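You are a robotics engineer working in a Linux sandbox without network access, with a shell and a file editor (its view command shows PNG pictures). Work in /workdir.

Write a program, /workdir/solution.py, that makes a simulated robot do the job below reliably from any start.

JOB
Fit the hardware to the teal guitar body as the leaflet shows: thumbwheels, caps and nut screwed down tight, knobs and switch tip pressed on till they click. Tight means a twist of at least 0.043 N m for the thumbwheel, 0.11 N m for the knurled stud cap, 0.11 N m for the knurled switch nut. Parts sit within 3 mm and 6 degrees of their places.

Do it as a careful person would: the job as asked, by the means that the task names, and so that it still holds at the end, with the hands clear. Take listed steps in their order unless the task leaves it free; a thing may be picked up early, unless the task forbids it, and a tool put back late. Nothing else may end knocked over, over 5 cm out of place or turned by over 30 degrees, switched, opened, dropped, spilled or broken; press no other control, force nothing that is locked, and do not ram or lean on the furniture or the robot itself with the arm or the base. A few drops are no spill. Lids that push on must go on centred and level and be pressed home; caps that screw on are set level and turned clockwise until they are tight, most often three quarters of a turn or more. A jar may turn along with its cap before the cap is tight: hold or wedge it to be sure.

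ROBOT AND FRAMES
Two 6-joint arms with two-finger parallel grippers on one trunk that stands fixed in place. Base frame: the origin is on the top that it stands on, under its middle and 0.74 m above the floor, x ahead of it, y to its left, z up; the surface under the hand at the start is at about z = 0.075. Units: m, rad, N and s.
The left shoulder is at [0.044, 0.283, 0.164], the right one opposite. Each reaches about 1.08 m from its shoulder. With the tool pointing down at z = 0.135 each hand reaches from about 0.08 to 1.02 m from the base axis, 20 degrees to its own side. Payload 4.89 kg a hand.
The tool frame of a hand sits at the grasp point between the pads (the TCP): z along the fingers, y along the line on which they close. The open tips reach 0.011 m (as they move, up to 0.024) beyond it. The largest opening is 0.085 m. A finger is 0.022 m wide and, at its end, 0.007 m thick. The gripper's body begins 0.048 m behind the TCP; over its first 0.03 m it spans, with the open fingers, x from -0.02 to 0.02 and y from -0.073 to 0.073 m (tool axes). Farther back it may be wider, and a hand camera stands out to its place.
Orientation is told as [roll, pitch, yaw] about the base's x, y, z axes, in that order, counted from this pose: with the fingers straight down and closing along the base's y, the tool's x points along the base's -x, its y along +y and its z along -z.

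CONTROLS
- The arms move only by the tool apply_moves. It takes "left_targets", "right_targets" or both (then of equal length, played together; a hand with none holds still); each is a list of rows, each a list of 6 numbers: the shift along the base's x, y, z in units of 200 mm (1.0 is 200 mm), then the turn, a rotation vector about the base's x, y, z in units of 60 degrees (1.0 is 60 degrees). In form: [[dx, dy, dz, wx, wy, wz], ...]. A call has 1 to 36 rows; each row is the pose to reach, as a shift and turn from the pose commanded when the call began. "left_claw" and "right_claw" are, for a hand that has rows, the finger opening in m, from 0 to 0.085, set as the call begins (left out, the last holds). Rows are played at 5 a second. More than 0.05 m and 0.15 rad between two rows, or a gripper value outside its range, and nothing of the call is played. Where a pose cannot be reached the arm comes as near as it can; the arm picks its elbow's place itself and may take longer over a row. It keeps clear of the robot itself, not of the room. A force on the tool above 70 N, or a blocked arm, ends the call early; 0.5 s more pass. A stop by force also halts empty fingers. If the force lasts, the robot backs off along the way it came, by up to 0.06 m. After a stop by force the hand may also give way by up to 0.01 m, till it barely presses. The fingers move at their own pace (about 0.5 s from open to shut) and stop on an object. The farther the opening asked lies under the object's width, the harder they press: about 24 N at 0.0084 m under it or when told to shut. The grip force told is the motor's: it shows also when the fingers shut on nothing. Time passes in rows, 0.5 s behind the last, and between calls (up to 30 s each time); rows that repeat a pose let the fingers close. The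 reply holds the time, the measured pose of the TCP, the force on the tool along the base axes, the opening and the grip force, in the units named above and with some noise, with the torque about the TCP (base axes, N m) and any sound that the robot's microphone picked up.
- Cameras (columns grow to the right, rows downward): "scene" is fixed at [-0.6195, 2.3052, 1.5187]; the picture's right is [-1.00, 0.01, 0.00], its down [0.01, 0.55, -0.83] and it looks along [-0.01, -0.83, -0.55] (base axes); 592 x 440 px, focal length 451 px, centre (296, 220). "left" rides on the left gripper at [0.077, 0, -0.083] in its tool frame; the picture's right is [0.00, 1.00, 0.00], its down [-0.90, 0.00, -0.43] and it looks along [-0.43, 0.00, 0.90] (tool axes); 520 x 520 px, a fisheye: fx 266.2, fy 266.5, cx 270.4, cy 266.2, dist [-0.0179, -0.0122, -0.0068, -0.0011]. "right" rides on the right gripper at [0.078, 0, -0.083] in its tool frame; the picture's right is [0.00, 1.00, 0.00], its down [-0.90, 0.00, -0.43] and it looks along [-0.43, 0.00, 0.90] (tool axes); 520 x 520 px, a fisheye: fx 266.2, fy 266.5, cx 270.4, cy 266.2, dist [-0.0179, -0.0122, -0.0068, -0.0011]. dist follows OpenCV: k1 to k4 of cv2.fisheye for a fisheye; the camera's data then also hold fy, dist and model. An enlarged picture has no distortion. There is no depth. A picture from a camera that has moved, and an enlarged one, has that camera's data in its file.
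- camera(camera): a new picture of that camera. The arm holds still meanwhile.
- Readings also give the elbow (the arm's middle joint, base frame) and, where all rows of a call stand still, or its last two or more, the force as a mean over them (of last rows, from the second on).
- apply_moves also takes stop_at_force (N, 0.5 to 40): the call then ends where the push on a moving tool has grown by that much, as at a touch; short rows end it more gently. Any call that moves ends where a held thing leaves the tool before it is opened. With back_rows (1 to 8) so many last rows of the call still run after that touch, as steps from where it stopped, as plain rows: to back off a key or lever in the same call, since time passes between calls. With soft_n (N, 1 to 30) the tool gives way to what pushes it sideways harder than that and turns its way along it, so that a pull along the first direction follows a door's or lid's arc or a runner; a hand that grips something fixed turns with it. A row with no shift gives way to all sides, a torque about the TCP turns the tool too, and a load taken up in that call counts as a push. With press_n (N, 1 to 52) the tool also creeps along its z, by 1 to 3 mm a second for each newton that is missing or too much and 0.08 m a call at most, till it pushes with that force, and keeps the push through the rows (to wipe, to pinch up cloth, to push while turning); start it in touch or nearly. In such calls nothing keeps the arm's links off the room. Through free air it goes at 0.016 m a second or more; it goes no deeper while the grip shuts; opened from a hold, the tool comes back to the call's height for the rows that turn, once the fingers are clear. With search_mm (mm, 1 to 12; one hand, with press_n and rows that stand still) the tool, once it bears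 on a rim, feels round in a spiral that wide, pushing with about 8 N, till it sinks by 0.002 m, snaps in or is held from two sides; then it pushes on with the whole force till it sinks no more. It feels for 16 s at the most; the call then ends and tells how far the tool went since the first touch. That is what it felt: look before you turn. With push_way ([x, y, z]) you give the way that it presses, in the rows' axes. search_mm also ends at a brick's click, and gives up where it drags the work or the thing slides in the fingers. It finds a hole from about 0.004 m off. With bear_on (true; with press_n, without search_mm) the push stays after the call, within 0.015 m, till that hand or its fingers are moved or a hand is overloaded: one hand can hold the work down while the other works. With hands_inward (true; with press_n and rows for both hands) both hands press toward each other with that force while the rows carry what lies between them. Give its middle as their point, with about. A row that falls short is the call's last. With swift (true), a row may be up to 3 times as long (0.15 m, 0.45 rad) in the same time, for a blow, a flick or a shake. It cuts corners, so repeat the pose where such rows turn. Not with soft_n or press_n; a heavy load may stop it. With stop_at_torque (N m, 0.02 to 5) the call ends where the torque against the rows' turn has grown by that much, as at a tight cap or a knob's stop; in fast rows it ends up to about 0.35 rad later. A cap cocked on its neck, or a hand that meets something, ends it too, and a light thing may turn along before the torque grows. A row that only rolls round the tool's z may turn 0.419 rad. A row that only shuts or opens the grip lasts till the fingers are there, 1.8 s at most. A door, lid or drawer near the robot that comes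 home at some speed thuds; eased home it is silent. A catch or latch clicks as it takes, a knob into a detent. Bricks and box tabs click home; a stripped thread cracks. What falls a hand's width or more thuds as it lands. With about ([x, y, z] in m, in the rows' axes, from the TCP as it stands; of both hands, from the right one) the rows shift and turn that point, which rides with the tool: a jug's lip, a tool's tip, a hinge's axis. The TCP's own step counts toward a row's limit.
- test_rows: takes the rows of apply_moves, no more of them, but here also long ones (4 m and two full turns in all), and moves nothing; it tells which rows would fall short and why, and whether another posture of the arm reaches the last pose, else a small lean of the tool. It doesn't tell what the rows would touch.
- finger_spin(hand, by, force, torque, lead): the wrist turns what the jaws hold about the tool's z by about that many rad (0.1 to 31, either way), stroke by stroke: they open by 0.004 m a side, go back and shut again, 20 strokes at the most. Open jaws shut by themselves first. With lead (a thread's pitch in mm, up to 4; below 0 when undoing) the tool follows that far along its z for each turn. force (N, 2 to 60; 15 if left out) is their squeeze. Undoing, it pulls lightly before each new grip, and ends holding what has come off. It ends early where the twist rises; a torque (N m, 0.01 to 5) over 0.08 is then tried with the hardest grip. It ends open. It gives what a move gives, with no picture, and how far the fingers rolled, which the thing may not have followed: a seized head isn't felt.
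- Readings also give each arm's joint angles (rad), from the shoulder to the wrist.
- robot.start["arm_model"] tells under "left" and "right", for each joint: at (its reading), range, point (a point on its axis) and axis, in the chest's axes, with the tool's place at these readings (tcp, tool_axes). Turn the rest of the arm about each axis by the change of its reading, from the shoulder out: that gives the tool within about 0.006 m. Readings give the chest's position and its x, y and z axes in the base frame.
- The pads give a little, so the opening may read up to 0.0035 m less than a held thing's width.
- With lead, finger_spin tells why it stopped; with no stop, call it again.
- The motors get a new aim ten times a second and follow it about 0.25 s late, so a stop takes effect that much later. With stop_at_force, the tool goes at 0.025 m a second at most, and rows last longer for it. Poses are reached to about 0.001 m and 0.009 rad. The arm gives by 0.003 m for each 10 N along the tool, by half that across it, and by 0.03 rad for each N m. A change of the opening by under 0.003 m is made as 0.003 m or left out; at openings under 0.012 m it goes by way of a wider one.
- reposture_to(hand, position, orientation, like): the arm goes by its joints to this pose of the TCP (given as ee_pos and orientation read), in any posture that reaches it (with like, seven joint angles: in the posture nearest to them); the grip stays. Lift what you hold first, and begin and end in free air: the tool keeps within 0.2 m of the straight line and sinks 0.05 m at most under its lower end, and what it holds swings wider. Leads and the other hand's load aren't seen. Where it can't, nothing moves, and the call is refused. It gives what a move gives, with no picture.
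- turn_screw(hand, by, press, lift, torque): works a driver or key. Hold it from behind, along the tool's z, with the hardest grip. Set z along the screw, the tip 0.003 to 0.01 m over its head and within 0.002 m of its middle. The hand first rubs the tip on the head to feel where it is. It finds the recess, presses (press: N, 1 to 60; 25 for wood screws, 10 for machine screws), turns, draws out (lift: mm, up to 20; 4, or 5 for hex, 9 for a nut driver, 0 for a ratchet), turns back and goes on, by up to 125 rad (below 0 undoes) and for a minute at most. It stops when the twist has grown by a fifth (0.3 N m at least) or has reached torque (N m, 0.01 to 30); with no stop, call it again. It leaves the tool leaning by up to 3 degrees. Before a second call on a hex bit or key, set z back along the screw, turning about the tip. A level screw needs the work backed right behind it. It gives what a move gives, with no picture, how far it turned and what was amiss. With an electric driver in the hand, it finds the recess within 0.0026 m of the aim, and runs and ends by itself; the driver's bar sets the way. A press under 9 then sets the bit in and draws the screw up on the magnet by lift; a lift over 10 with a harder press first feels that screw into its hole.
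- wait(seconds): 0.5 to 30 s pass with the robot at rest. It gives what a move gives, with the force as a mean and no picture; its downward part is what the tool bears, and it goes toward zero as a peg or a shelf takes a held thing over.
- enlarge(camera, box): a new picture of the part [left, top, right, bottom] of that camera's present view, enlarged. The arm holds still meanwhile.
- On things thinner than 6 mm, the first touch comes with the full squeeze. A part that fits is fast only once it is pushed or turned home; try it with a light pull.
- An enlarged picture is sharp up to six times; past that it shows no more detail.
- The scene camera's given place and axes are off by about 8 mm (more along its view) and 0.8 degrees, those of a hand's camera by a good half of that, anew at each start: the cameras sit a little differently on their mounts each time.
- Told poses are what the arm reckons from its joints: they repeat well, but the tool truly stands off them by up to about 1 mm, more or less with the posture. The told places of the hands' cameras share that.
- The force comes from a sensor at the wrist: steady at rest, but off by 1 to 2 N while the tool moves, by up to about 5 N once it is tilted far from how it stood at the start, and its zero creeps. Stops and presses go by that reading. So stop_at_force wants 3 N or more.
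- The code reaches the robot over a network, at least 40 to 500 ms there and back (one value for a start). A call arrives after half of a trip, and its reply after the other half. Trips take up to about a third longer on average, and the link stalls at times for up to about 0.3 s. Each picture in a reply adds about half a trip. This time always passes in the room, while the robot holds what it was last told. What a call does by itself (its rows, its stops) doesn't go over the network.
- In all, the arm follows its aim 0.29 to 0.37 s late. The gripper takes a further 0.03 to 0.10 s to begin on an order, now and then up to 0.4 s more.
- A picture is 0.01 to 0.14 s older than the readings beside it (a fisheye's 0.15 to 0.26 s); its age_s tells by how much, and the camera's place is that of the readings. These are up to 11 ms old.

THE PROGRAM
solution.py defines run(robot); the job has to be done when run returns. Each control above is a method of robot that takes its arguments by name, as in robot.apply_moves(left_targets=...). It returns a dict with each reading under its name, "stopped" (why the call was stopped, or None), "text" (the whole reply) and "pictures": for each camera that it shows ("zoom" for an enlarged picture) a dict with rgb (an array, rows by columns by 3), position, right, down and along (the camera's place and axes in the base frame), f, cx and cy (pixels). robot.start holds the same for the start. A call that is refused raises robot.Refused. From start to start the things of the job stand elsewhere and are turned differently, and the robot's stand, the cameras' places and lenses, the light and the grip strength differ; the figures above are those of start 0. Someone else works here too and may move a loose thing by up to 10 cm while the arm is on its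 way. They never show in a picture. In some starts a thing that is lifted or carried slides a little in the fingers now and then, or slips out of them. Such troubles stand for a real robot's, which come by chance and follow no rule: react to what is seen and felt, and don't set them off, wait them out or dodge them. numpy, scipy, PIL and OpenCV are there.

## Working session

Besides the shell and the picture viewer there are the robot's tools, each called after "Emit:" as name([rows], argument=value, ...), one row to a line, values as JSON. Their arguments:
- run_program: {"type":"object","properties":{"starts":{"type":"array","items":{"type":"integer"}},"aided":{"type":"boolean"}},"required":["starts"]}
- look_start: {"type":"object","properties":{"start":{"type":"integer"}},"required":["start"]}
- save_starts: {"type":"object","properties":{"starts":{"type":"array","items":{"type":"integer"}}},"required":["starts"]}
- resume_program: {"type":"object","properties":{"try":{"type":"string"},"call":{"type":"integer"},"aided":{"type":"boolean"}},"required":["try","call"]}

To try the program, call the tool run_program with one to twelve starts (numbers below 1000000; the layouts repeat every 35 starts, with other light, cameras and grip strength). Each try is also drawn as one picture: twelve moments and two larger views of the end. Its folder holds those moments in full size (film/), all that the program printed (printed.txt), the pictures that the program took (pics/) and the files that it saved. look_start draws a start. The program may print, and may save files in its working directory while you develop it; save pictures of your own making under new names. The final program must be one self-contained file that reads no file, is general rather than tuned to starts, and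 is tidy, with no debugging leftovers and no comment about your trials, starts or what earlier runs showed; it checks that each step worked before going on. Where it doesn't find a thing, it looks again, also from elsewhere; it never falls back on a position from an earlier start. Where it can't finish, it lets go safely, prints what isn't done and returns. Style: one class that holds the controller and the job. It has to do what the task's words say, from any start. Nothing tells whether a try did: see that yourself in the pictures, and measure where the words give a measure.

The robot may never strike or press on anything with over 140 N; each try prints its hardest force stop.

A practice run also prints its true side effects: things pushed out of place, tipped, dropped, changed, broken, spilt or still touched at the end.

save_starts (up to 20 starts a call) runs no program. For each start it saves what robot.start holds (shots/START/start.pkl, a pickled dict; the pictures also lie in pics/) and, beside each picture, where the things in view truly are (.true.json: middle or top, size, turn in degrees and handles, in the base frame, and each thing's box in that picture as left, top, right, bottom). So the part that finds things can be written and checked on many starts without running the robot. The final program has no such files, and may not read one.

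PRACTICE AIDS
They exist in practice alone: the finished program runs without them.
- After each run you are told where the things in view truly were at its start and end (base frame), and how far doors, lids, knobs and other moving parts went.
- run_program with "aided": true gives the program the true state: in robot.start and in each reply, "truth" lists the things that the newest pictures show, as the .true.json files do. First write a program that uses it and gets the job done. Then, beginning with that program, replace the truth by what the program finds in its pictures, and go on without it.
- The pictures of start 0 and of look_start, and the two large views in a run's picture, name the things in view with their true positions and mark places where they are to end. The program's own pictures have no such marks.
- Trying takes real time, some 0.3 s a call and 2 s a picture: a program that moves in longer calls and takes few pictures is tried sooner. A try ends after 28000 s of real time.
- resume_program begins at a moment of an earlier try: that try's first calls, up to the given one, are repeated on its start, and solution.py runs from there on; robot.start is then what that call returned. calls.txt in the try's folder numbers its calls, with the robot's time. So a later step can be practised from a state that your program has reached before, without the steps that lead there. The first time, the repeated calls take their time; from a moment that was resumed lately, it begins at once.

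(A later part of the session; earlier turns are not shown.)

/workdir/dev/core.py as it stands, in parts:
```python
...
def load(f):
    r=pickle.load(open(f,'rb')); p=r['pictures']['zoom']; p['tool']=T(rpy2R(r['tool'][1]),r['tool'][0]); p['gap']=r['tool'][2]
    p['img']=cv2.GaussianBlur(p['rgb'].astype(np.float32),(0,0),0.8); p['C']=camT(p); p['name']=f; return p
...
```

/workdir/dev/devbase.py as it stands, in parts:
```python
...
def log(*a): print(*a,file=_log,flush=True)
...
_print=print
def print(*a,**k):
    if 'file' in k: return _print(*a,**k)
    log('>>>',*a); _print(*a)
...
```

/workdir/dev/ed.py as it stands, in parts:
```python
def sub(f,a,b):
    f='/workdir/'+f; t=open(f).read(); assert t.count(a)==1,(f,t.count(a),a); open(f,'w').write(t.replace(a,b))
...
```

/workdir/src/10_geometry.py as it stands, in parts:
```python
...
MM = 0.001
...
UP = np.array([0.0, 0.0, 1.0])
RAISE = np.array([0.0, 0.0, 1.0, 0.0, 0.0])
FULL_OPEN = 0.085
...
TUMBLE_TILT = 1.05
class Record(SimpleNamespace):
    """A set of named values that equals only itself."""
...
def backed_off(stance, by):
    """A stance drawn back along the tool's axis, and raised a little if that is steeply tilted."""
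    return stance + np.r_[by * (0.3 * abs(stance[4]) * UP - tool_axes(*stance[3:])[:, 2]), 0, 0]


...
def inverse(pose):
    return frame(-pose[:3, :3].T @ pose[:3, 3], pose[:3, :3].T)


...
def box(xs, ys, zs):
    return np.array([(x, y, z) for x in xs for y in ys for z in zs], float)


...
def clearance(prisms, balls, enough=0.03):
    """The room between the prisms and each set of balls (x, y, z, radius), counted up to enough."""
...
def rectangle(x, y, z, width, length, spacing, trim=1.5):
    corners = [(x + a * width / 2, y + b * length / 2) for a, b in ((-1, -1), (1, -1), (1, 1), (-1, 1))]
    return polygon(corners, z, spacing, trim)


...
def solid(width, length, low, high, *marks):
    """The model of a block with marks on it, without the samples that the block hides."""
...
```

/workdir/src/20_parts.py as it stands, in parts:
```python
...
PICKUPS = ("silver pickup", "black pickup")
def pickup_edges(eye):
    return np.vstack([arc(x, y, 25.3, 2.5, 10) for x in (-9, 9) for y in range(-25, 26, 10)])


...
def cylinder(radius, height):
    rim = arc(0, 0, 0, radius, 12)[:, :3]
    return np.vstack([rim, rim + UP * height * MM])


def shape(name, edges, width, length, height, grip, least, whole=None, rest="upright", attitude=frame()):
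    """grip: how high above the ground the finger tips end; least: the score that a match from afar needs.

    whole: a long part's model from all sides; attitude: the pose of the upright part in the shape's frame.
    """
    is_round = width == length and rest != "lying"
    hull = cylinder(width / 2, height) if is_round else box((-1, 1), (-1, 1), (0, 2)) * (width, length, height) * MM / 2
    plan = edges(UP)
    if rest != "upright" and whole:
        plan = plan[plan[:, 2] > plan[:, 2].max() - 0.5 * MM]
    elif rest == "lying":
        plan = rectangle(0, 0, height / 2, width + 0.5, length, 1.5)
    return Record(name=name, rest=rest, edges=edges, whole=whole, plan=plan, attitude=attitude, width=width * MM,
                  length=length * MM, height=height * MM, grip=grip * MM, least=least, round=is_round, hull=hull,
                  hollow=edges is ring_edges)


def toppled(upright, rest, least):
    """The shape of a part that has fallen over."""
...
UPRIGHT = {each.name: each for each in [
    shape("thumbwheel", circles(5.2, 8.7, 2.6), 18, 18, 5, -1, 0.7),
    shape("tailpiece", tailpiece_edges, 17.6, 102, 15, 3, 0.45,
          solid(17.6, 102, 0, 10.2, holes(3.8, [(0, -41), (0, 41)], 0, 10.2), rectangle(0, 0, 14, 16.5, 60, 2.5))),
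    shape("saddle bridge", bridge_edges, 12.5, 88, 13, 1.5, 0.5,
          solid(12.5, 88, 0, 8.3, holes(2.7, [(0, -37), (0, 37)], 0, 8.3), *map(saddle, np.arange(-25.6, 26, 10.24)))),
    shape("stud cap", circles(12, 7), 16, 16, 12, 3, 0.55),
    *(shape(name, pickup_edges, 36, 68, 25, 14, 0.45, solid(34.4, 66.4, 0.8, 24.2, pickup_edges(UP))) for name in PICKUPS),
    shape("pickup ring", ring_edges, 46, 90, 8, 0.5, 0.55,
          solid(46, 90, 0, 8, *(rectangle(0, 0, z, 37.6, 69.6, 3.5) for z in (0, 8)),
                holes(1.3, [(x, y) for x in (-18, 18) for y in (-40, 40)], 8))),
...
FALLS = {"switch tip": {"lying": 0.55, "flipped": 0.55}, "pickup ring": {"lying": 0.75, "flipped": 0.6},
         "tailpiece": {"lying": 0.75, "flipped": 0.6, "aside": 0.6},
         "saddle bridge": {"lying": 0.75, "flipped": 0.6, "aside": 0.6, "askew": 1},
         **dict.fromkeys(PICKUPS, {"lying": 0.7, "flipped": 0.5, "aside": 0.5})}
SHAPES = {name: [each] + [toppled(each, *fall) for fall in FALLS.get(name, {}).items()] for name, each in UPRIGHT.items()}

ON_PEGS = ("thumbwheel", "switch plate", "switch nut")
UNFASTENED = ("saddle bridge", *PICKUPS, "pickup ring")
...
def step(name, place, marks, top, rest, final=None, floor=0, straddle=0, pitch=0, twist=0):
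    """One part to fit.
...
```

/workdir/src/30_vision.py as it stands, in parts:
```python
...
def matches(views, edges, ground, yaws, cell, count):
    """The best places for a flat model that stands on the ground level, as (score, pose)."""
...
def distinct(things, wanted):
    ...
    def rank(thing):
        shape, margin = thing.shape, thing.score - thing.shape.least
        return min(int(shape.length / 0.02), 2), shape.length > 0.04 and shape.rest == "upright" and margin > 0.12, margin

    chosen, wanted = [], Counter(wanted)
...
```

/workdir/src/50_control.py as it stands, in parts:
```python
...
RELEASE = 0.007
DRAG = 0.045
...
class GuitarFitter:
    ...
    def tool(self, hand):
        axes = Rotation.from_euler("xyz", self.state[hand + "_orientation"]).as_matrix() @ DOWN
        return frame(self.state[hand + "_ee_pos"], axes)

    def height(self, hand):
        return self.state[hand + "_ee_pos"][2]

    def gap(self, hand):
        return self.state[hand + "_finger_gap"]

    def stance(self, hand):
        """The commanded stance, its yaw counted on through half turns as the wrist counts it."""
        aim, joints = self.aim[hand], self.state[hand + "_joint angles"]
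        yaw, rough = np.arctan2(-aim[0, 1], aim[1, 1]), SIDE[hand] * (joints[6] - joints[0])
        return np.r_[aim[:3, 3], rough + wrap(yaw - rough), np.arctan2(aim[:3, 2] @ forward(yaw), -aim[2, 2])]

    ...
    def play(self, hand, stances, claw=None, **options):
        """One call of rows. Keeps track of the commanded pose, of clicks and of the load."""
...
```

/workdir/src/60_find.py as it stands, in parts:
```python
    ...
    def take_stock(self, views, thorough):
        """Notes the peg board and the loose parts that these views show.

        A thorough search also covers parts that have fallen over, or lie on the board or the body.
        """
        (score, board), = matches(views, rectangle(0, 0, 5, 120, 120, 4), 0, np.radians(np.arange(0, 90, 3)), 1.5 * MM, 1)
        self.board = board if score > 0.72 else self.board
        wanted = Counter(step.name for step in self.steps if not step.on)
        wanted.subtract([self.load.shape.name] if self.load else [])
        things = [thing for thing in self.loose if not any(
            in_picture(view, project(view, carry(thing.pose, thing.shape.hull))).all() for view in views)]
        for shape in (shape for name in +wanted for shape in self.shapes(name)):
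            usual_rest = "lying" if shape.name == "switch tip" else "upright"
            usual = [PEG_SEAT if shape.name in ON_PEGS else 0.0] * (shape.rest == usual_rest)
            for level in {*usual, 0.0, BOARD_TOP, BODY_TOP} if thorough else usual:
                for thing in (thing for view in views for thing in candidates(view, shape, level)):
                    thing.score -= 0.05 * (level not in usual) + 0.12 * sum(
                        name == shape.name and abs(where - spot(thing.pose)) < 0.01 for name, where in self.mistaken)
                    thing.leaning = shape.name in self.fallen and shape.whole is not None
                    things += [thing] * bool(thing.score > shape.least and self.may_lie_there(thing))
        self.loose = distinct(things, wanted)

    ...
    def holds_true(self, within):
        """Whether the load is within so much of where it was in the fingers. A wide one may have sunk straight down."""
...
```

```bash
cd /workdir; cat src/70_job.py
```

```text
    # ------------------------------------------------------------------- taking and setting down

    def grasps(self, hand, thing, cramped):
        """The ways to take a thing; for one in a cramped place, many more of them, also higher up.

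        One that has fallen over is taken steeply, to be tumbled, where there is room for that.
        """
        shape, across = thing.shape, heading(thing.pose) + np.pi / 2
        lengthwise = shape.length < 0.075 and (cramped or shape.rest == "upright")
        period = np.pi / (36 if cramped and shape.length < 0.03 else 10 if shape.round else 1 + lengthwise)
        shifts = (0, -18, 18, -34, 34) if shape.length > 0.08 else (0, -3.5, 3.5) if cramped else (0,)
        lifts = (0,) if not cramped else (0, 5, 10, 14) if thing.leaning else (0, 0.3 * (shape.height - shape.grip) / MM)
        options = []
        for yaw in self.yaws(hand, spot(thing.pose), across, period):
            skew = 0 if shape.round else wrap(yaw - across)
            span = shape.width * abs(np.cos(skew)) + shape.length * abs(np.sin(skew))
            cost = 0.2 * abs(np.sin(skew)) + 0.6 * abs(np.sin(2 * skew)) ** 0.5
            rights_it = abs(skew) < 0.01 if shape.rest == "lying" else shape.rest != "upright" and cost < 0.01
            ways = [(tilt, shift * MM, lift * MM, False) for tilt in TILTS for shift in shifts for lift in lifts]
            for tilt, shift, lift, tumbling in ways + [(TUMBLE_TILT, 0, 0, True)] * bool(rights_it and not thing.leaning):
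                low = grasp(thing, yaw, tilt, span, shift, tumbling) + RAISE * lift
                price = cost + 15 * abs(shift) + 100 * lift + (-1 if tumbling else max(0.8 * tilt, -1.3 * tilt))
                options += [Record(stances=[backed_off(low, 0.06), low + RAISE * 0.016, low], gap=span + spare, span=span,
                                   shift=shift, lift=lift, tumbling=tumbling, cost=price + 25 * (0.012 - spare))
                            for spare in (RELEASE, 0.012)[:2 - cramped]]
        return options

    def take(self, thing):
        """Takes a loose thing after a close look, if possible with a hand that is able to fit it."""
        where = spot(thing.pose)
        first, second = sorted(HANDS, key=lambda hand: abs(where - self.base[hand]) + (hand not in self.able)
                               + min(self.effort(hand, where), 2) * (abs(where - self.base[hand]) > 0.3))
        for hand, cramped in ((first, False), (first, True), (second, False), (second, True)):
            for _ in range(4):
                option = self.go(hand, self.grasps(hand, thing, cramped), but=thing)
                if not option:
                    break
                shape, before, leant = thing.shape, thing.pose, thing.leaning
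                if not self.sight(hand, thing):
                    self.miss(hand, thing, doubtful=True)
                    raise Trouble(f"the {shape.name} is not where it was seen")
                turned = wrap(heading(thing.pose) - heading(before), 2 * np.pi if shape.rest == "lying" else np.pi)
                turned *= not shape.round
                yaw, tilt = option.stances[-1][3:]
                low = grasp(thing, yaw + turned, tilt, option.span, option.shift, option.tumbling) + RAISE * option.lift
                unmoved = abs(turned) < 0.15 and np.linalg.norm((thing.pose - before)[:3, 3]) < 3 * MM
                as_planned = unmoved and thing.shape is shape and thing.leaning == leant
                if as_planned and self.legs_in_reach(hand, [low + RAISE * 0.016, low]) == 2:
                    return self.close_on(hand, thing, low, option)
        dragged = thing.pose[2, 3] < PEG_SEAT and (self.drag_clear(first, thing) or self.drag_clear(second, thing))
        self.miss(self.working or first, thing, doubtful=not dragged)
        raise Trouble(f"there is no room for the fingers round the {thing.shape.name}")

    def drags(self, hand, thing):
        """The ways to put the tip of one opened finger on a thing's top and draw it toward open ground."""
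        shape, ground, where = thing.shape, thing.pose[2, 3], spot(thing.pose)
        walls = [wall for wall in self.obstacles(thing) if wall[1] > ground + MM]
        ways = np.exp(1j * np.pi * np.arange(32) / 16)
        paths = where + ways[:, None] * np.linspace(0.2, 1, 5) * DRAG
        room = clearance(walls, np.dstack([paths.real, paths.imag, 0 * paths.real, 0 * paths.real]).reshape(-1, 1, 4), 0.1)
        way = ways[np.sqrt(room).reshape(paths.shape).sum(axis=1).argmax()]
        way = np.array([way.real, way.imag, 0, 0, 0])
        for yaw in self.yaws(hand, where, None, np.pi / 24):
            for tilt, side, off in box((0, 0.15, -0.15, 0.3, -0.3, 0.45, -0.45), (-1, 1), (0, 0.2 * shape.width)):
                tip = (-np.sign(tilt) * 6 * MM, side * (FULL_OPEN / 2 + 4 * MM + off), tip_reach(FULL_OPEN))
                low = np.r_[thing.pose[:3, 3] + UP * shape.height - tool_axes(yaw, tilt) @ tip, yaw, tilt] + way * off
                yield Record(stances=[low + RAISE * 0.05, low, low + way * DRAG], gap=FULL_OPEN, cost=abs(tilt) + 30 * off)

    def drag_clear(self, hand, thing):
        """Drags a thing out of a corner. Tells whether it got to that."""
        before, option = thing.pose, self.go(hand, list(self.drags(hand, thing)), but=thing)
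        if not option or not self.sight(hand, thing) or abs(spot(thing.pose) - spot(before)) > 4 * MM:
            return False
        _, low, end = np.array(option.stances) + np.r_[(thing.pose - before)[:2, 3], 0, 0, 0]
        self.follow(hand, [low + RAISE * 0.012])
        self.feel(hand, low - RAISE * 4 * MM, 3.5)
        start = self.stance(hand)
        self.play(hand, between(start, start + end - low, 2 * MM), press_n=4, push_way=[0, 0, -1])
        self.rise(hand, 0.04)
        return True

    def miss(self, hand, thing, doubtful):
        """Looks anew for a thing that could not be taken. A doubtful match counts for less from now on."""
        if doubtful:
            self.mistaken.append((thing.shape.name, spot(thing.pose)))
        self.loose.remove(thing)
        self.look_around(hand, spot(thing.pose))

    def close_on(self, hand, thing, low, option):
        shape, (yaw, tilt) = thing.shape, low[3:]
        self.follow(hand, [low + RAISE * 0.016])
        self.feel(hand, low, 5, 2 * MM)
        reached = self.height(hand) < low[2] + 2 * MM
        if reached:
            self.grip(hand, 0)
        else:
            self.blocked.append(low)
        narrowest, widest = min(option.span, shape.width) - 3.5 * MM, option.span + (5 if thing.leaning else 1.5) * MM
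        if not reached or not narrowest < self.gap(hand) < widest:
            self.grip(hand, option.gap)
            self.follow(hand, [low + RAISE * 0.016, backed_off(low, 0.06)], step=0.012)
            self.miss(hand, thing, doubtful=reached)
            raise Trouble(f"the fingers did not get round the {shape.name}")
        self.loose.remove(thing)
        pose = flat(*thing.pose[:3, 3], yaw - np.pi / 2) if shape.round else thing.pose
        self.load = Record(hand=hand, shape=shape, held=inverse(self.tool(hand)) @ pose, gap=self.gap(hand),
                           span=max(option.span, self.gap(hand) - MM), tilt=self.state[hand + "_orientation"][1],
                           tumbling=option.tumbling, origin=thing.pose, yaw=yaw)
        self.load.handy = shape.rest == "upright" and abs(tilt) < 0.35 and not (thing.leaning or option.shift or option.lift)
        self.load.held, self.load.quality = self.measure_load(1e-3)
        self.feel(hand, low + RAISE * 0.016, 14, 4 * MM)
        if self.state["stopped"]:
            self.let_go()
            raise Trouble(f"the {shape.name} does not come free")
        self.follow(hand, [backed_off(low, 0.06)])

    def lose_load(self):
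        """Notes that the load has left the fingers, and looks for it."""
        load, self.load = self.load, None
        where = spot(self.tool(load.hand))
        self.fallen.add(load.shape.name)
        self.grip(load.hand, load.span + RELEASE)
        self.rise(load.hand, 0.02)
        self.look_around(load.hand, where)
        raise Trouble(f"the {load.shape.name} slipped out of the fingers")

    def setting(self, where, level, floor, yaw, tilt):
        """The stance with the load's middle over a spot and its foot on a level, the finger tips above floor."""
        hull = carry(frame(axes=tool_axes(yaw, tilt)) @ self.load.held, self.load.shape.hull)
        tips = tip_reach(self.load.span) * np.cos(tilt) + PAD_WIDTH / 2 * abs(np.sin(tilt))
        x, y, _ = hull.mean(axis=0)
        return np.array([where.real - x, where.imag - y, max(level - hull[:, 2].min(), floor + tips + 0.5 * MM), yaw, tilt])

    def let_go(self):
        load, self.load = self.load, None
        self.grip(load.hand, load.span + RELEASE)
        stance = self.stance(load.hand)
        self.follow(load.hand, [stance + RAISE * 0.016, backed_off(stance, 0.045)], step=0.012)

    def free_spots(self):
        """Spots on the bench with room for the load, each with a cost: low if it is near, roomy, handy and new."""
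        x, y = np.mgrid[0.08:self.shelf:0.025, -0.42:0.43:0.025].reshape(2, -1)
        spots = x + 1j * (y + self.body[1, 3])
        radius = np.linalg.norm(self.load.shape.hull[:, :2], axis=1).max()
        room = clearance(self.obstacles(), np.array([[(s.real, s.imag, 0, radius)] for s in spots]), 0.06)
        near = np.min([abs(spots - base) for base in (0, *self.base.values())], axis=0)
        effort = np.min([[self.effort(hand, where) for where in spots] for hand in self.able], axis=0)
        cost = abs(spots - spot(self.tool(self.load.hand))) - 5 * room + 6 * np.maximum(0.28 - near, 0) + effort
        cost += abs(spots - spot(self.load.origin)) < 0.05
        return [(spots[k], cost[k]) for k in cost.argsort() if room[k] > 0.008][:150]

    def settings(self, where, level, cost):
        """The ways to set the load on a spot, tumbled by a quarter turn if it was taken for that."""
        load = self.load
        for yaw in self.yaws(load.hand, where, load.yaw, np.pi / 6):
            low = self.setting(where, level, level, yaw, load.tilt - np.pi / 2 * load.tumbling)
            shape, facing = resting(load.shape, pose_of(low) @ load.held)
            thing = Record(shape=shape, pose=flat(where.real, where.imag, level, facing), score=1, leaning=False)
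            stances = [backed_off(low, 0.05), low + RAISE * 0.016, low]
            if shape.rest != "upright":
                foot_first, = self.yaws(load.hand, where, heading(thing.pose) + np.pi / 2, 2 * np.pi)
                steep = grasp(thing, foot_first, TUMBLE_TILT, shape.width, 0, True)
                stances += [low + RAISE * 0.1, backed_off(steep, 0.06), steep]
            yield Record(stances=stances, gap=load.span + RELEASE, cost=cost, thing=thing)

    def put_down(self):
        """Sets the load on a free spot of the bench, or else back where it was taken."""
        hand, origin = self.load.hand, self.load.origin
        options = [option for where, cost in self.free_spots() for option in self.settings(where, 0, cost)]
        option = self.go(hand, options) or self.go(hand, list(self.settings(spot(origin), origin[2, 3], 0)))
        if not option:
            raise Trouble(f"there is no room to put the {self.load.shape.name} down")
        self.follow(hand, option.stances[1:2])
        self.feel(hand, option.stances[2] - RAISE * 2 * MM, 3.5)
        self.loose.append(option.thing)
        self.let_go()

    def fetch(self, step):
        """Ends with an upright part for a step in a hand that is able to fit it."""
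        thing = self.find(step.name)
        for attempt in range(6):
            self.take(thing)
            if self.load.handy and self.load.hand in self.able or attempt > 2 and self.load.shape.rest == "upright":
                return
            self.put_down()
            thing = self.loose[-1]
        raise Trouble(f"the {step.name} does not stay upright")

    # ------------------------------------------------------------------------------- fitting

    def onto_site(self, step, yaw):
        """The stance that has the load resting on a step's site, turned as near to yaw as its shape allows."""
        if not step.shape.round:
            yaw += wrap(heading(self.body) - heading(frame(axes=tool_axes(yaw, self.load.tilt)) @ self.load.held), np.pi)
        return self.setting(spot(self.site(step)), BODY_TOP + step.rest, BODY_TOP + step.floor, yaw, self.load.tilt)

    def seat(self, step):
        """Sets the load on a step's site and lets go of it."""
        load, options = self.load, []
        hand, where = load.hand, spot(self.site(step))
        ahead = step.shape.width if load.span > step.shape.width else step.shape.length
        for yaw in self.yaws(hand, where, *() if step.shape.round else (self.onto_site(step, 0)[3], np.pi)):
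            low = self.onto_site(step, yaw)
            aside = low + RAISE * (0.045 - step.rest)
            aside[:3] -= forward(yaw) * (0.02 + ahead * (0.8 + 0.35 * load.tilt)) * (not step.shape.hollow)
            options.append(Record(stances=[aside, np.r_[low[:2], aside[2:]], low], gap=load.span + RELEASE, cost=0))
        option = self.go(hand, options)
        if not option or not self.holds_true(1.3 * MM):
            self.able = self.able if option else [OTHER[hand]]
            self.put_down()
            raise Trouble(f"the {step.name} has to be taken anew")
        self.locate(hand, step)
        low = self.onto_site(step, option.stances[-1][3])
        over = low + RAISE * (step.top - step.rest + 4 * MM)
        self.follow(hand, [np.r_[low[:2], option.stances[0][2], low[3:]], over])
        self.clicked = False
        self.feel(hand, low - RAISE * 2 * MM, 4)
        if step.snaps or self.height(hand) > low[2] + 1.5 * MM:
            self.play(hand, [self.stance(hand)] * 3, press_n=28 if step.snaps else 7, search_mm=3, push_way=[0, 0, -1])
        if not self.clicked and (self.height(hand) > low[2] + 1.5 * MM or not self.holds_true(2 * MM * (1 + step.snaps))):
            self.follow(hand, [np.r_[self.stance(hand)[:2], over[2:]]], step=4 * MM)
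            raise Trouble(f"the {step.name} does not go onto its site")
        step.on = True
        self.let_go()

    def over_site(self, hand, step, tips, gap):
        """The upright stance over a step's site with the finger tips at a height over the body's face."""
        return np.r_[self.site(step)[:2, 3], BODY_TOP + tips + tip_reach(gap), self.stance(hand)[3], 0]

    def stand_over(self, step):
        """Holds a hand upright and open over a step's part. Returns that hand."""
        shape, where = step.shape, spot(self.site(step))
        for hand in sorted(HANDS, key=lambda hand: (hand not in self.able, hand != self.working)):
            options = []
            for yaw in self.yaws(hand, where, *() if shape.round else (heading(self.body) + np.pi / 2, np.pi)):
                stances = [np.r_[self.over_site(hand, step, tips, shape.width)[:3], yaw, 0]
                           for tips in (0.045, step.rest + shape.height)]
                options.append(Record(stances=stances, gap=shape.width + RELEASE, cost=0.1 * abs(yaw - self.stance(hand)[3])))
            if self.go(hand, options, but=step):
                return hand
        raise Trouble(f"there is no way to the {step.name}")

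    def gauge(self, hand, step, force=4):
        """Pushes on the top of a step's part with the finger tips. Returns the height of its foot, as felt."""
        top = self.over_site(hand, step, step.shape.height, step.straddle)
        over = top + RAISE * (step.top + 4 * MM)
        self.follow(hand, [over], step.straddle)
        self.feel(hand, top + RAISE * (step.final - 3 * MM - 0.4 * MM * force), force, 0.8 * MM)
        foot = self.height(hand) - top[2]
        self.follow(hand, [over], step=0.012)
        return foot

    def inspect(self, hand, step):
        """Feels that a step's part is on its site, no higher than where it rests. Returns the height of its foot.

        If it is not, the body is measured anew; the second time in a row, the part has to be fetched again.
        """
        foot = self.gauge(hand, step)
        if step.final - 2.5 * MM < foot < step.rest + 2 * MM:
            step.doubted = False
            return foot
        step.on, step.doubted = not step.doubted, not step.doubted
        self.look_around(hand, spot(self.site(step)))
        if not step.on and foot > step.rest:
            self.loose = [thing for thing in self.loose if abs(spot(thing.pose) - spot(self.site(step))) > 0.01]
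            self.loose.append(Record(shape=step.shape, pose=self.site(step, foot), score=1, leaning=False))
        raise Trouble(f"the {step.name} does not sit on its site")

    def twist(self, hand, step, foot, turns, torque, squeeze):
        """Turns a part by so many turns, and then feels how high it is. Returns what spin tells, and that height."""
        width, wide = step.shape.width, step.shape.width + RELEASE + MM
        low = self.over_site(hand, step, step.floor + MM + max(turns, 0) * step.pitch, width)
        self.follow(hand, [np.r_[low[:2], self.stance(hand)[2], low[3:]]], wide)
        self.feel(hand, low, 5, 2 * MM)
        reached = self.height(hand) < low[2] + 2 * MM
        tight, rolled = self.spin(hand, turns, step.pitch, torque, squeeze) if reached else (False, 0.0)
        self.grip(hand, wide)
        self.rise(hand, self.over_site(hand, step, step.top + step.shape.height + 4 * MM, width)[2] - self.height(hand))
        self.recentre(hand, step, max(foot - rolled / (2 * np.pi) * step.pitch, step.final))
        return tight, rolled, self.inspect(hand, step)

    def screw_down(self, hand, step, foot):
        """Screws a part down until it is tight at the foot of its thread and turns no further when tried again.

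        Where the fingers slip before the ample twist that is asked at first, less is asked, but
        always more than the job needs. A part that jams on its way is undone a turn and started anew.
        """
        hardest, last_turns, firmness = 60 if step.twist > 0.08 else 15, 0, 0
        for _ in range(16):
            turns = np.clip((foot - step.final) / step.pitch - 0.3, 0.7, 2.9)
            last_turns += turns == 0.7
            torque = step.twist + np.interp(last_turns, (4, 7), (1, 0.4)) * (0.2 * step.twist + 0.01)
            tight, rolled, foot = self.twist(hand, step, foot, turns, torque, hardest if firmness else 15)
            firmness = firmness + 1 + (rolled < 0.3) if tight else 0
            if firmness >= 3 and foot < step.final + 1.5 * MM:
                return
            if firmness >= 3:
                firmness, foot = 0, self.twist(hand, step, foot, -1, 2 * torque, hardest)[2]
        raise Trouble(f"the {step.name} does not screw down")

    def press_home(self, hand, step, foot):
        """Presses on a part with the shut finger tips unless it has clicked, and checks that it is home."""
        for force in (26, 38):
            if not self.clicked:
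                self.gauge(hand, step, force)
                foot = self.inspect(hand, step)
        if foot > (step.final + 2 * MM if self.clicked else (step.rest + step.final) / 2):
            self.clicked = False
            raise Trouble(f"the {step.name} does not click home")

    def make_fast(self, step):
        """Checks that a part sits on its site, and screws or presses it home if it needs that."""
        hand = self.stand_over(step)
        foot = self.inspect(hand, step)
        if step.pitch:
            self.screw_down(hand, step, foot)
        elif step.snaps:
            self.press_home(hand, step, foot)

    # ----------------------------------------------------------------------------------- job

    def carry_out(self, step):
        """Fits one part, going on from wherever a setback has left it; or checks that it is still fitted."""
        efforts = {hand: self.effort(hand, spot(self.site(step))) for hand in HANDS}
        self.able = [hand for hand in HANDS if efforts[hand] < min(efforts.values()) + 0.3]
        step.done = False
        for self.setbacks in range(TRIES):
            try:
                if not step.on:
                    if self.load and (self.load.shape is not step.shape or self.setbacks % 3 == 2):
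                        self.put_down()
                    if not self.load:
                        self.fetch(step)
                    self.seat(step)
                self.make_fast(step)
                step.done = True
                return
            except (Trouble, self.robot.Refused) as trouble:
                print(f"Trying again: {trouble}.")
        raise Trouble(f"the {step.name} could not be fitted")

    def withdraw(self):
        """Puts down what is held and takes the hands clear."""
        self.setbacks = 0
        for action in (lambda: self.load and self.put_down(), lambda: self.working and self.park(self.working)):
            try:
                action()
            except (Trouble, self.robot.Refused) as trouble:
                print(f"While withdrawing: {trouble}.")

    def run(self):
        try:
            self.get_ready()
            for shift in (0.0, 0.03, 0.12, -0.1):
                if len(self.loose) < len(self.steps):
                    self.survey(shift)
            if self.body is None:
                raise LookupError("the guitar body is not to be seen")
            for step in self.steps + [step for step in self.steps if step.name in UNFASTENED]:
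                self.carry_out(step)
        except (Trouble, LookupError, self.robot.Refused) as trouble:
            print(f"Stopping: {trouble}.")
        self.withdraw()
        left = [step.name for step in self.steps if not step.done]
        print("Not done: " + ", ".join(left) + "." if left else "All parts are fitted.")


def run(robot):
    GuitarFitter(robot).run()
```

```bash
cd /workdir; awk 'length>120 {print FILENAME": "FNR": "length}' src/*.py; python -m pyflakes dev/sol.py 2>&1 | head; cat dev/build.sh; cat dev/devbase.py; sed -n "/== STEP black pickup/,/== STEP pickup ring/p" runs/032_start105/log.txt | cut -c1-220 | head -70
```

```text
src/20_parts.py: 95: 123
src/20_parts.py: 108: 122
src/30_vision.py: 272: 122
src/60_find.py: 96: 122
src/70_job.py: 13: 121
src/70_job.py: 21: 122
src/70_job.py: 24: 122
src/70_job.py: 61: 123
src/70_job.py: 68: 123
src/70_job.py: 110: 125
src/70_job.py: 133: 124
src/70_job.py: 195: 121
src/70_job.py: 221: 122
src/70_job.py: 239: 126
python3.13: No module named pyflakes
#!/bin/bash
# build.sh [experiment] : joins src/*.py (and the dev wrapper + experiment) into solution.py
cd /workdir
cat src/*.py > dev/sol.py
if [ -n "$1" ]; then cat dev/sol.py dev/devbase.py "$1" > solution.py; else cp dev/sol.py solution.py; fi
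python3 -m py_compile solution.py


import pickle, time, base64, traceback
np.set_printoptions(precision=2,suppress=True,linewidth=200)
_log=open('log.txt','w')
def log(*a): print(*a,file=_log,flush=True)
def mm(p): return np.round(np.array(p)*1000,1)
def ps(P): return '%s r%s'%(mm(P[:3,3]),np.round(np.degrees(Rotation.from_matrix(P[:3,:3]).as_euler('xyz')),1))
def st(s): return '%s y%.2f t%.2f'%(mm(s[:3]),s[3],s[4])
_print=print
def print(*a,**k):
    if 'file' in k: return _print(*a,**k)
    log('>>>',*a); _print(*a)
class Spy:
    def __init__(s,r): s.r=r; s.last=None; s.calls=0; s.tests=0; s.start=r.start; s.Refused=r.Refused; s.fails=[]
    def __getattr__(s,k):
        f=getattr(s.r,k)
        def g(**kw):
            s.calls+=1; s.last=f(**kw)
            if k=='test_rows':
                s.tests+=1
                if 'every row' not in s.last['text']: s.fails.append(s.last['text'][:260])
            return s.last
        return g
_best=best_fit; Q=[]
def best_fit(*a):
    r=_best(*a); Q.append(r); return r
class Dev(GuitarFitter):
    tag=''; count=0; saved=None; skip=()
    def __init__(self,robot):
        spy=Spy(robot)
        if self.saved:
            d=pickle.loads(base64.b64decode(self.saved)); spy.start=dict(robot.start,pictures=d['lens'],arm_model={h:dict(point=[[d['base'][h].real,d['base'][h].imag]]) for h in HANDS})
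        super().__init__(spy)
        if self.saved:
            for k in ('mount','aim','body','shelf','kit','board','working'): setattr(self,k,d[k])
            self.loose=[Record(shape=[x for x in SHAPES[k[0]] if x.rest==k[1]][0],pose=p,score=s,leaning=False) for k,p,s in d['loose']]
            for s,(a,b) in zip(self.steps,d['steps']): s.on,s.done=a,b
            spy.calls=d['calls']
    def snap(self,name):
        d={k:getattr(self,k) for k in ('mount','aim','body','shelf','kit','board','working','base')}
        d.update(lens={h:{k:v for k,v in l.items() if k!='rgb'} for h,l in self.lens.items()},loose=[((t.shape.name,t.shape.rest),t.pose,t.score) for t in self.loose],steps=[(s.on,s.done) for s in self.steps],calls=self.robot.calls)
        pickle.dump(d,open('snap_%s.pkl'%name,'wb'))
    def get_ready(self):
        if not self.saved: super().get_ready()
    def enlarge(self,hand,box):
        v=super().enlarge(hand,box); Dev.count+=1; v.n=Dev.count
        d=dict(v.__dict__); d['image']=np.round(v.image).astype(np.uint8); d['hand']=hand; d['gap']=self.gap(hand); d['tag']=self.tag; d['truth']=self.robot.last.get('truth'); d['clear']=np.packbits(v.clear)
        d['body']=self.body; d['held']=self.load.held if self.load else None
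        pickle.dump(d,open('v%03d.pkl'%Dev.count,'wb')); return v
    def say(self,hand,what=''):
        s=self.state
        extra=[l for l in s['text'].split('\n') if l and not l.startswith(('head pan','left_','right_','time','chest','left joints','right joints'))]
        log('   ',what,'c%d t%.0f'%(self.robot.calls,s['time']),mm(s[hand+'_ee_pos']),np.array(s[hand+'_orientation']).round(3).tolist(),'F',s[hand+'_wrist_force'],'Tz',s[hand+'_ft_torque'][2],'gap %.1f'%(self.gap(hand)*1000),'g%.0f'%s[hand+'_grasp_force'],'|',' '.join(extra).replace('the force on the tool changed by as much as was asked; the commanded pose now lies on the row\'s line, as far along as the tool got','force')[:400])
    def play(self,hand,stances,claw=None,**o):
        try: super().play(hand,stances,claw,**o)
        finally:
            t=self.state['text']
            if o or claw==0 or self.state['stopped'] or 'heard' in t or 'out of reach' in t: self.say(hand,'%s%s goal %s'%(o or '',' shut' if claw==0 else '',mm(stances[-1][:3])))
    def lose_load(self):
        self.say(self.load.hand,'LOST'); super().lose_load()
    def spin(self,hand,*a):
        r=super().spin(hand,*a); self.say(hand,'spin %.1f tq %.3f f%d'%(a[0],a[2],a[3])); return r
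    def calibrate(self,hand):
        self.tag='cal'; q=super().calibrate(hand); log('cal',hand,'%.2f'%q); return q
    def scan(self,hand,y):
        self.tag='scan'; return super().scan(hand,y)
    def peer(self,hand,*a):
        self.tag='peer'; r=super().peer(hand,*a); log('  peer',hand,a,'v%d'%Dev.count if r else 'NONE'); return r
    def go(self,hand,options,but=None):
        n=self.robot.tests; self.robot.fails=[]; t0=time.process_time(); o=super().go(hand,options,but)
        if len(options)>1 or not o: log('  go',hand,st(o.stances[-1])+' gap %.0f room %.1f'%(o.gap*1000,1000*self.room(hand,o.stances,o.gap,self.obstacles(but)).min()) if o else 'NONE','tests',self.robot.tests-n,'cpu %.1f'%(time.process_time()-t0),self.robot.fails[:1] or '')
        return o
    def find_body(self,views):
        r=super().find_body(views); log('body',r,ps(Q[-1][0]),'q%.2f'%Q[-1][1]); return r
    def take_stock(self,views,thorough):
        super().take_stock(views,thorough); log('stock v%d shelf'%Dev.count,self.shelf,'kit',self.kit,'board',None if self.board is None else mm(self.board[:2,3]))
        log('   ','; '.join('%s%s %s %.2f'%(t.shape.name,'' if t.shape.rest=='upright' else '/'+t.shape.rest,mm(t.pose[:3,3]).astype(int),t.score) for t in self.loose))
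    def sight(self,hand,thing):
        self.tag='sight '+thing.shape.name; b=thing.pose; del Q[:]; r=super().sight(hand,thing); log('  sight v%d'%Dev.count,thing.shape.name,thing.shape.rest+'*'*thing.leaning,r,ps(thing.pose),'d',mm((thing.pose-b)[:2,3]),'q',['%.2f'%q[1] for q in Q]); return r
    def locate(self,hand,step):
        self.tag='site '+step.name; b=self.site(step); del Q[:]; n=Dev.count+1
        try: super().locate(hand,step)
        finally: log('  site v%d'%n,ps(self.site(step)),'d',mm((self.site(step)-b)[:2,3]),'coarse',mm((Q[0][0]-b)[:2,3]),'q%.2f'%Q[0][1])
    def measure_load(self,*a):
        self.tag='held '+self.load.shape.name; h,q=super().measure_load(*a); d=inverse(self.load.held)@h; log('  held v%d'%Dev.count,mm(h[:3,3]),'d',ps(d),'q%.2f'%q); return h,q
    def gauge(self,hand,step,force=4):
        r=super().gauge(hand,step,force); log('  gauge %s %dN'%(step.name,force),'foot %.1f%s'%(r*1000,'c' if self.clicked else '')); return r
    def recentre(self,hand,step,foot):
        self.tag='recentre '+step.name; b=self.body; del Q[:]; super().recentre(hand,step,foot); log('  recentre v%d'%Dev.count,mm((self.body-b)[:2,3]),'q%.2f'%Q[-1][1])
    def put_down(self):
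        log('  put_down'); super().put_down()
    def carry_out(self,step):
        k=self.steps.index(step)
        if k in self.skip: return
        self.snap('%02d'%k if not step.done else 'f%02d'%k); log('== STEP',k,step.name,'call',self.robot.calls,'t%.0f'%self.state['time']); super().carry_out(step)
def run(robot):
    try: Dev(robot).run()
    except Exception: log(traceback.format_exc()); raise
```

```bash
cd /workdir; sed -n "/== STEP 7 /,/== STEP 8 /p" runs/032_start105/log.txt | cut -c1-260 | head -50; for r in runs/032*; do echo $r; cat $r/printed.txt | head; tail -3 $r/log.txt | cut -c1-200; done
```

```text
== STEP 7 black pickup call 456 t1373
  go left [220.1 438.3  39.3] y-0.38 t0.45 gap 48 room 30.0 tests 1 cpu 0.2 
  sight v75 black pickup upright True [215.5 440.3   0. ] r[ 0.   0.  68.3] d [-0.6  0.4] q ['1.00']
    {'stop_at_force': 5} goal [219.6 438.7  39.3] c463 t1384 [219.5 439.2  39.1] [0.002, 0.451, -0.38] F [-0.8, -1.5, 0.9] Tz -0.09 gap 48.8 g0 | 
     shut goal [219.6 438.7  39.3] c464 t1386 [219.6 439.1  39.3] [0.002, 0.45, -0.379] F [-0.8, -1.4, 0.7] Tz -0.09 gap 36.0 g25 | 
  held v76 [-13.5  -0.1  36.9] d [ 0.4 -0.4  0.2] r[-0.   0.  -0.1] q1.00
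    {'stop_at_force': 14} goal [219.6 438.7  55.3] c466 t1388 [219.3 439.   55.2] [0.0, 0.45, -0.38] F [-0.6, -1.6, -2.1] Tz -0.11 gap 36.0 g25 | 
  put_down
  go left [333.  472.5  39.2] y0.67 t0.45 gap 43 room 30.0 tests 1 cpu 0.8 
    {'stop_at_force': 3.5} goal [333.  472.5  37.2] c472 t1402 [332.9 472.3  39.3] [0.0, 0.452, 0.672] F [1.1, -1.1, 0.5] Tz -0.13 gap 36.0 g25 | stopped in row 18 (left hand): force
  go left [330.  470.1  36.8] y0.67 t0.00 gap 48 room 30.0 tests 1 cpu 0.3 
  sight v77 black pickup upright True [329.8 469.9   0. ] r[  0.    0.  128.5] d [-0.2 -0.1] q ['1.00']
    {'stop_at_force': 5} goal [329.8 469.9  36.8] c481 t1416 [329.8 469.7  36.7] [0.0, -0.004, 0.672] F [0.1, -0.6, -0.3] Tz 0.02 gap 48.5 g0 | 
     shut goal [329.8 469.9  36.8] c482 t1417 [329.9 469.7  36.8] [0.0, -0.004, 0.672] F [0.7, -0.3, 0.1] Tz 0.03 gap 36.0 g25 | 
  held v78 [-0.2 -0.1 36.6] d [-0.3 -0.3  0.2] r[-0. -0.  0.] q0.95
    {'stop_at_force': 14} goal [329.8 469.9  52.8] c484 t1420 [329.6 469.7  52.7] [0.0, -0.004, 0.672] F [0.0, -0.2, -0.9] Tz 0.0 gap 36.0 g24 | 
  go left [449.3 -28.9  66.7] y0.01 t-0.00 gap 43 room 4.7 tests 1 cpu 0.1 
  held v79 [ 0.5 -0.  35.6] d [0.  0.7 1. ] r[-0.1 -0.  -0. ] q1.00
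  site v80 [449.8 -28.9  42. ] r[  0.    0.  -89.2] d [0.1 0. ] coarse [0.1 0. ] q0.68
    {'stop_at_force': 4} goal [449.4 -28.8  63.7] c492 t1434 [449.7 -29.   67.2] [-0.002, -0.005, 0.016] F [0.6, 0.0, 0.0] Tz 0.02 gap 36.0 g25 | stopped in row 19 (left hand): force
    {'press_n': 7, 'search_mm': 3, 'push_way': [0, 0, -1]} goal [449.4 -28.8  67.2] c493 t1440 [450.6 -28.   67.4] [-0.007, -0.003, 0.012] F [-0.8, -0.7, 0.1] Tz -0.04 gap 36.0 g25 | the left tool went since the first touch: [0.0011, 0.0012, 0.0001] stopped in
>>> Trying again: the black pickup does not go onto its site.
  go left [449.4 -28.8  65.7] y0.01 t-0.00 gap 43 room 3.7 tests 1 cpu 0.0 
  held v81 [ 0.5 -0.1 35.7] d [-0.   0.7 -0.1] r[-0.1 -0.  -0. ] q1.00
  site v82 [450.2 -28.6  42. ] r[  0.    0.  -89.3] d [0.5 0.3] coarse [0.5 0.3] q0.73
    {'stop_at_force': 4} goal [449.9 -28.6  63.7] c501 t1452 [450.3 -28.8  67.1] [0.0, -0.005, 0.012] F [0.5, 0.3, 0.0] Tz 0.0 gap 36.0 g25 | stopped in row 18 (left hand): force
  held v83 [ 0.5 -0.1 35.7] d [-0.   0.7 -0. ] r[-0.1 -0.  -0. ] q1.00
  go left [450.2 -28.6  77.8] y0.01 t0.00 gap 43 room 15.9 tests 1 cpu 0.0 
     shut goal [450.2 -28.6  95.3] c508 t1461 [450.5 -28.7  95.2] [0.0, -0.005, 0.012] F [0.6, 0.3, 0.4] Tz 0.02 gap 0.0 g19 | 
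    {'stop_at_force': 4} goal [450.2 -28.6  74.7] c509 t1466 [450.4 -28.9  79.7] [0.0, -0.004, 0.012] F [0.6, -0.5, 0.7] Tz 0.02 gap 0.0 g19 | stopped in row 22 (left hand): force
  gauge black pickup 4N foot -11.6
== STEP 8 pickup ring call 510 t1468
== STEP 7 black pickup call 842 t2258
  go right [447.7 -30.5  77.8] y0.01 t0.00 gap 43 room 7.9 tests 1 cpu 0.0 
     shut goal [447.7 -30.5  95.3] c846 t2263 [447.8 -30.3  95.4] [0.0, 0.003, 0.012] F [0.3, 0.1, 0.5] Tz 0.0 gap 0.0 g18 | 
    {'stop_at_force': 4} goal [447.7 -30.5  74.7] c847 t2269 [447.8 -30.3  78.8] [0.0, 0.003, 0.012] F [0.3, -0.1, 1.1] Tz -0.01 gap 0.0 g15 | stopped in row 25 (right hand): force
  gauge black pickup 4N foot -12.5c
== STEP 8 pickup ring call 848 t2271
runs/032_start105
Trying again: the tailpiece is not where it was seen.
Trying again: the black pickup does not go onto its site.
All parts are fitted.
    {'stop_at_force': 4} goal [447.7 -30.5  67.5] c859 t2296 [447.9 -30.3  72. ] [0.0, 0.003, 0.012] F [0.4, -0.3, 1.1] Tz 0.03 gap 42.0 g0 | stopped in row 26 (right hand): force
  gauge pickup ring 4N foot -0.1c
>>> All parts are fitted.
runs/032_start36
All parts are fitted.
    {'stop_at_force': 4} goal [447.3 -30.4  67.5] c811 t2289 [447.3 -30.2  72.1] [0.002, 0.002, 0.003] F [-0.1, 0.4, -0.4] Tz -0.02 gap 41.6 g0 | stopped in row 26 (right hand): force
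  gauge pickup ring 4N foot 0.0c
>>> All parts are fitted.
runs/032_start38
All parts are fitted.
    {'stop_at_force': 4} goal [447.7 -31.4  67.5] c880 t2649 [448.  -30.9  71.9] [0.002, 0.0, 0.007] F [1.2, 0.3, 0.7] Tz 0.02 gap 42.8 g0 | stopped in row 26 (right hand): force
  gauge pickup ring 4N foot -0.2c
>>> All parts are fitted.
runs/032_start39
All parts are fitted.
    {'stop_at_force': 4} goal [447.2 -28.6  67.5] c846 t2409 [447.4 -28.4  72.3] [0.002, -0.002, 0.007] F [-0.3, -0.9, 1.9] Tz 0.06 gap 42.9 g1 | stopped in row 26 (right hand): force
  gauge pickup ring 4N foot 0.2c
>>> All parts are fitted.
```

```bash
cd /workdir; cp -r src src_ctx9_start; cat dev/ed.py; cd dev; cat > tidy1.py <<'EOF'
from ed import *
sub(P,'''    hull = cylinder(width / 2, height) if is_round else box((-1, 1), (-1, 1), (0, 2)) * (width, length, height) * MM / 2
''','''    hull = cylinder(width / 2, height) if is_round else box((-1, 1), (-1, 1), (0, 2)) * (width, length, height) * MM / 2
''')
sub(P,'''    *(shape(name, pickup_edges, 36, 68, 25, 14, 0.45, solid(34.4, 66.4, 0.8, 24.2, pickup_edges(UP))) for name in PICKUPS),
''','''    *(shape(name, pickup_edges, 36, 68, 25, 14, 0.45, solid(34.4, 66.4, 0.8, 24.2, pickup_edges(UP)))
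      for name in PICKUPS),
''')
sub(P,'''SHAPES = {name: [each] + [toppled(each, *fall) for fall in FALLS.get(name, {}).items()] for name, each in UPRIGHT.items()}
''','''SHAPES = {name: [each] + [toppled(each, *fall) for fall in FALLS.get(name, {}).items()]
          for name, each in UPRIGHT.items()}
''')
sub(V,'''        return min(int(shape.length / 0.02), 2), shape.length > 0.04 and shape.rest == "upright" and margin > 0.12, margin
''','''        plainly_upright = shape.length > 0.04 and shape.rest == "upright" and margin > 0.12
        return min(int(shape.length / 0.02), 2), plainly_upright, margin
''')
sub(F,'''        (score, board), = matches(views, rectangle(0, 0, 5, 120, 120, 4), 0, np.radians(np.arange(0, 90, 3)), 1.5 * MM, 1)
''','''        square = rectangle(0, 0, 5, 120, 120, 4)
        (score, board), = matches(views, square, 0, np.radians(np.arange(0, 90, 3)), 1.5 * MM, 1)
''')
sub(J,'''        lifts = (0,) if not cramped else (0, 5, 10, 14) if thing.leaning else (0, 0.3 * (shape.height - shape.grip) / MM)
        options = []
''','''        lifts = (0, 5, 10, 14) if thing.leaning else (0, 0.3 * (shape.height - shape.grip) / MM)
        plain = [(tilt, shift * MM, lift * MM, False)
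                 for tilt in TILTS for shift in shifts for lift in (lifts if cramped else (0,))]
        options = []
''')
sub(J,'''            ways = [(tilt, shift * MM, lift * MM, False) for tilt in TILTS for shift in shifts for lift in lifts]
            for tilt, shift, lift, tumbling in ways + [(TUMBLE_TILT, 0, 0, True)] * bool(rights_it and not thing.leaning):
''','''            steep = [(TUMBLE_TILT, 0, 0, True)] if rights_it and not thing.leaning else []
            for tilt, shift, lift, tumbling in plain + steep:
''')
sub(J,'''                options += [Record(stances=[backed_off(low, 0.06), low + RAISE * 0.016, low], gap=span + spare, span=span,
                                   shift=shift, lift=lift, tumbling=tumbling, cost=price + 25 * (0.012 - spare))
                            for spare in (RELEASE, 0.012)[:2 - cramped]]
''','''                stances = [backed_off(low, 0.06), low + RAISE * 0.016, low]
                options += [Record(stances=stances, gap=span + spare, cost=price + 25 * (0.012 - spare),
                                   span=span, shift=shift, lift=lift, tumbling=tumbling)
                            for spare in ((RELEASE,) if cramped else (RELEASE, 0.012))]
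''')
sub(J,'''        room = clearance(walls, np.dstack([paths.real, paths.imag, 0 * paths.real, 0 * paths.real]).reshape(-1, 1, 4), 0.1)
''','''        room = clearance(walls, np.array([[(each.real, each.imag, 0, 0)] for each in paths.flat]), 0.1)
''')
sub(J,'''                yield Record(stances=[low + RAISE * 0.05, low, low + way * DRAG], gap=FULL_OPEN, cost=abs(tilt) + 30 * off)
''','''                stances = [low + RAISE * 0.05, low, low + way * DRAG]
                yield Record(stances=stances, gap=FULL_OPEN, cost=abs(tilt) + 30 * off)
''')
sub(J,'''        self.load = Record(hand=hand, shape=shape, held=inverse(self.tool(hand)) @ pose, gap=self.gap(hand),
                           span=max(option.span, self.gap(hand) - MM), tilt=self.state[hand + "_orientation"][1],
                           tumbling=option.tumbling, origin=thing.pose, yaw=yaw)
        self.load.handy = shape.rest == "upright" and abs(tilt) < 0.35 and not (thing.leaning or option.shift or option.lift)
''','''        odd = shape.rest != "upright" or abs(tilt) > 0.35 or thing.leaning or option.shift or option.lift
        self.load = Record(hand=hand, shape=shape, held=inverse(self.tool(hand)) @ pose, gap=self.gap(hand),
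                           span=max(option.span, self.gap(hand) - MM), tilt=self.state[hand + "_orientation"][1],
                           tumbling=option.tumbling, origin=thing.pose, yaw=yaw, handy=not odd)
''')
sub(J,'''        return np.array([where.real - x, where.imag - y, max(level - hull[:, 2].min(), floor + tips + 0.5 * MM), yaw, tilt])
''','''        z = max(level - hull[:, 2].min(), floor + tips + 0.5 * MM)
        return np.array([where.real - x, where.imag - y, z, yaw, tilt])
''')
sub(J,'''        if step.snaps or self.height(hand) > low[2] + 1.5 * MM:
            self.play(hand, [self.stance(hand)] * 3, press_n=28 if step.snaps else 7, search_mm=3, push_way=[0, 0, -1])
        if not self.clicked and (self.height(hand) > low[2] + 1.5 * MM or not self.holds_true(2 * MM * (1 + step.snaps))):
''','''        highest, play = low[2] + 1.5 * MM, (4 if step.snaps else 2) * MM
        if step.snaps or self.height(hand) > highest:
            self.play(hand, [self.stance(hand)] * 3, press_n=28 if step.snaps else 7, search_mm=3, push_way=[0, 0, -1])
        if not self.clicked and (self.height(hand) > highest or not self.holds_true(play)):
'''.replace('highest, play =','highest, leeway =').replace('holds_true(play)','holds_true(leeway)'))
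sub(J,'''                options.append(Record(stances=stances, gap=shape.width + RELEASE, cost=0.1 * abs(yaw - self.stance(hand)[3])))
''','''                cost = 0.1 * abs(yaw - self.stance(hand)[3])
                options.append(Record(stances=stances, gap=shape.width + RELEASE, cost=cost))
''')
sub(J,'''        except (Trouble, LookupError, self.robot.Refused) as trouble:
            print(f"Stopping: {trouble}.")
''','''        except Exception as trouble:
            print(f"Stopping: {trouble}.")
''')
EOF
python tidy1.py; cd ..; awk 'length>120 {print FILENAME": "FNR": "length}' src/*.py; diff -r src_ctx9_start src | head -5; python - <<'EOF'
import ast,re,collections
s=''.join(open('/workdir/src/'+f).read() for f in ['10_geometry.py','20_parts.py','30_vision.py','50_control.py','60_find.py','70_job.py'])
t=ast.parse(s)
names=set()
for n in ast.walk(t):
    if isinstance(n,(ast.FunctionDef,ast.ClassDef)): names.add(n.name)
    if isinstance(n,ast.Name) and isinstance(n.ctx,ast.Store): names.add(n.id)
    if isinstance(n,ast.Attribute) and isinstance(n.ctx,ast.Store): names.add(n.attr)
    if isinstance(n,ast.arg): names.add(n.arg)
loads=collections.Counter()
for n in ast.walk(t):
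    if isinstance(n,ast.Name) and isinstance(n.ctx,ast.Load): loads[n.id]+=1
    if isinstance(n,ast.Attribute) and isinstance(n.ctx,ast.Load): loads[n.attr]+=1
print([n for n in names if not loads[n]])
# per-function unused locals/args
for f in ast.walk(t):
    if isinstance(f,ast.FunctionDef):
        st={n.id for n in ast.walk(f) if isinstance(n,ast.Name) and isinstance(n.ctx,ast.Store)}|{a.arg for a in f.args.args}
        ld={n.id for n in ast.walk(f) if isinstance(n,ast.Name) and isinstance(n.ctx,ast.Load)}
        u=st-ld-{'_','self','eye'}
        if u: print(f.name,u)
kw={k.arg for n in ast.walk(t) if isinstance(n,ast.Call) and getattr(n.func,'id','')=='Record' for k in n.keywords}
print([k for k in kw if not any(isinstance(n,ast.Attribute) and n.attr==k for n in ast.walk(t))])
EOF
```

```text
def sub(f,a,b):
    f='/workdir/'+f; t=open(f).read(); assert t.count(a)==1,(f,t.count(a),a); open(f,'w').write(t.replace(a,b))
def span(f,a,b,new):
    f='/workdir/'+f; t=open(f).read(); i=t.index(a); j=t.index(b,i+1) if b else len(t); open(f,'w').write(t[:i]+new+t[j:])
G,P,V,C,F,J=['src/'+n for n in ('10_geometry.py','20_parts.py','30_vision.py','50_control.py','60_find.py','70_job.py')]
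src/70_job.py: 200: 121
diff -r src_ctx9_start/20_parts.py src/20_parts.py
95c95,96
<     *(shape(name, pickup_edges, 36, 68, 25, 14, 0.45, solid(34.4, 66.4, 0.8, 24.2, pickup_edges(UP))) for name in PICKUPS),
---
>     *(shape(name, pickup_edges, 36, 68, 25, 14, 0.45, solid(34.4, 66.4, 0.8, 24.2, pickup_edges(UP)))
['_', '__init__']
[]
```

```bash
cd /workdir; sed -n 200p src/70_job.py; cd dev; python - <<'EOF'
from ed import *
sub(J,'''            self.play(hand, [self.stance(hand)] * 3, press_n=28 if step.snaps else 7, search_mm=3, push_way=[0, 0, -1])
''','''            self.play(hand, [self.stance(hand)] * 3, press_n=28 if step.snaps else 7, search_mm=3, push_way=[0, 0, -1])
''')
sub('dev/devbase.py',"    log('>>>',*a); _print(*a)\n","    log('>>>',*a); _print(*a)\n    if str(a[0]).startswith('Stopping'): log(traceback.format_exc())\n")
EOF
```

```text
            yaw += wrap(heading(self.body) - heading(frame(axes=tool_axes(yaw, self.load.tilt)) @ self.load.held), np.pi)
```

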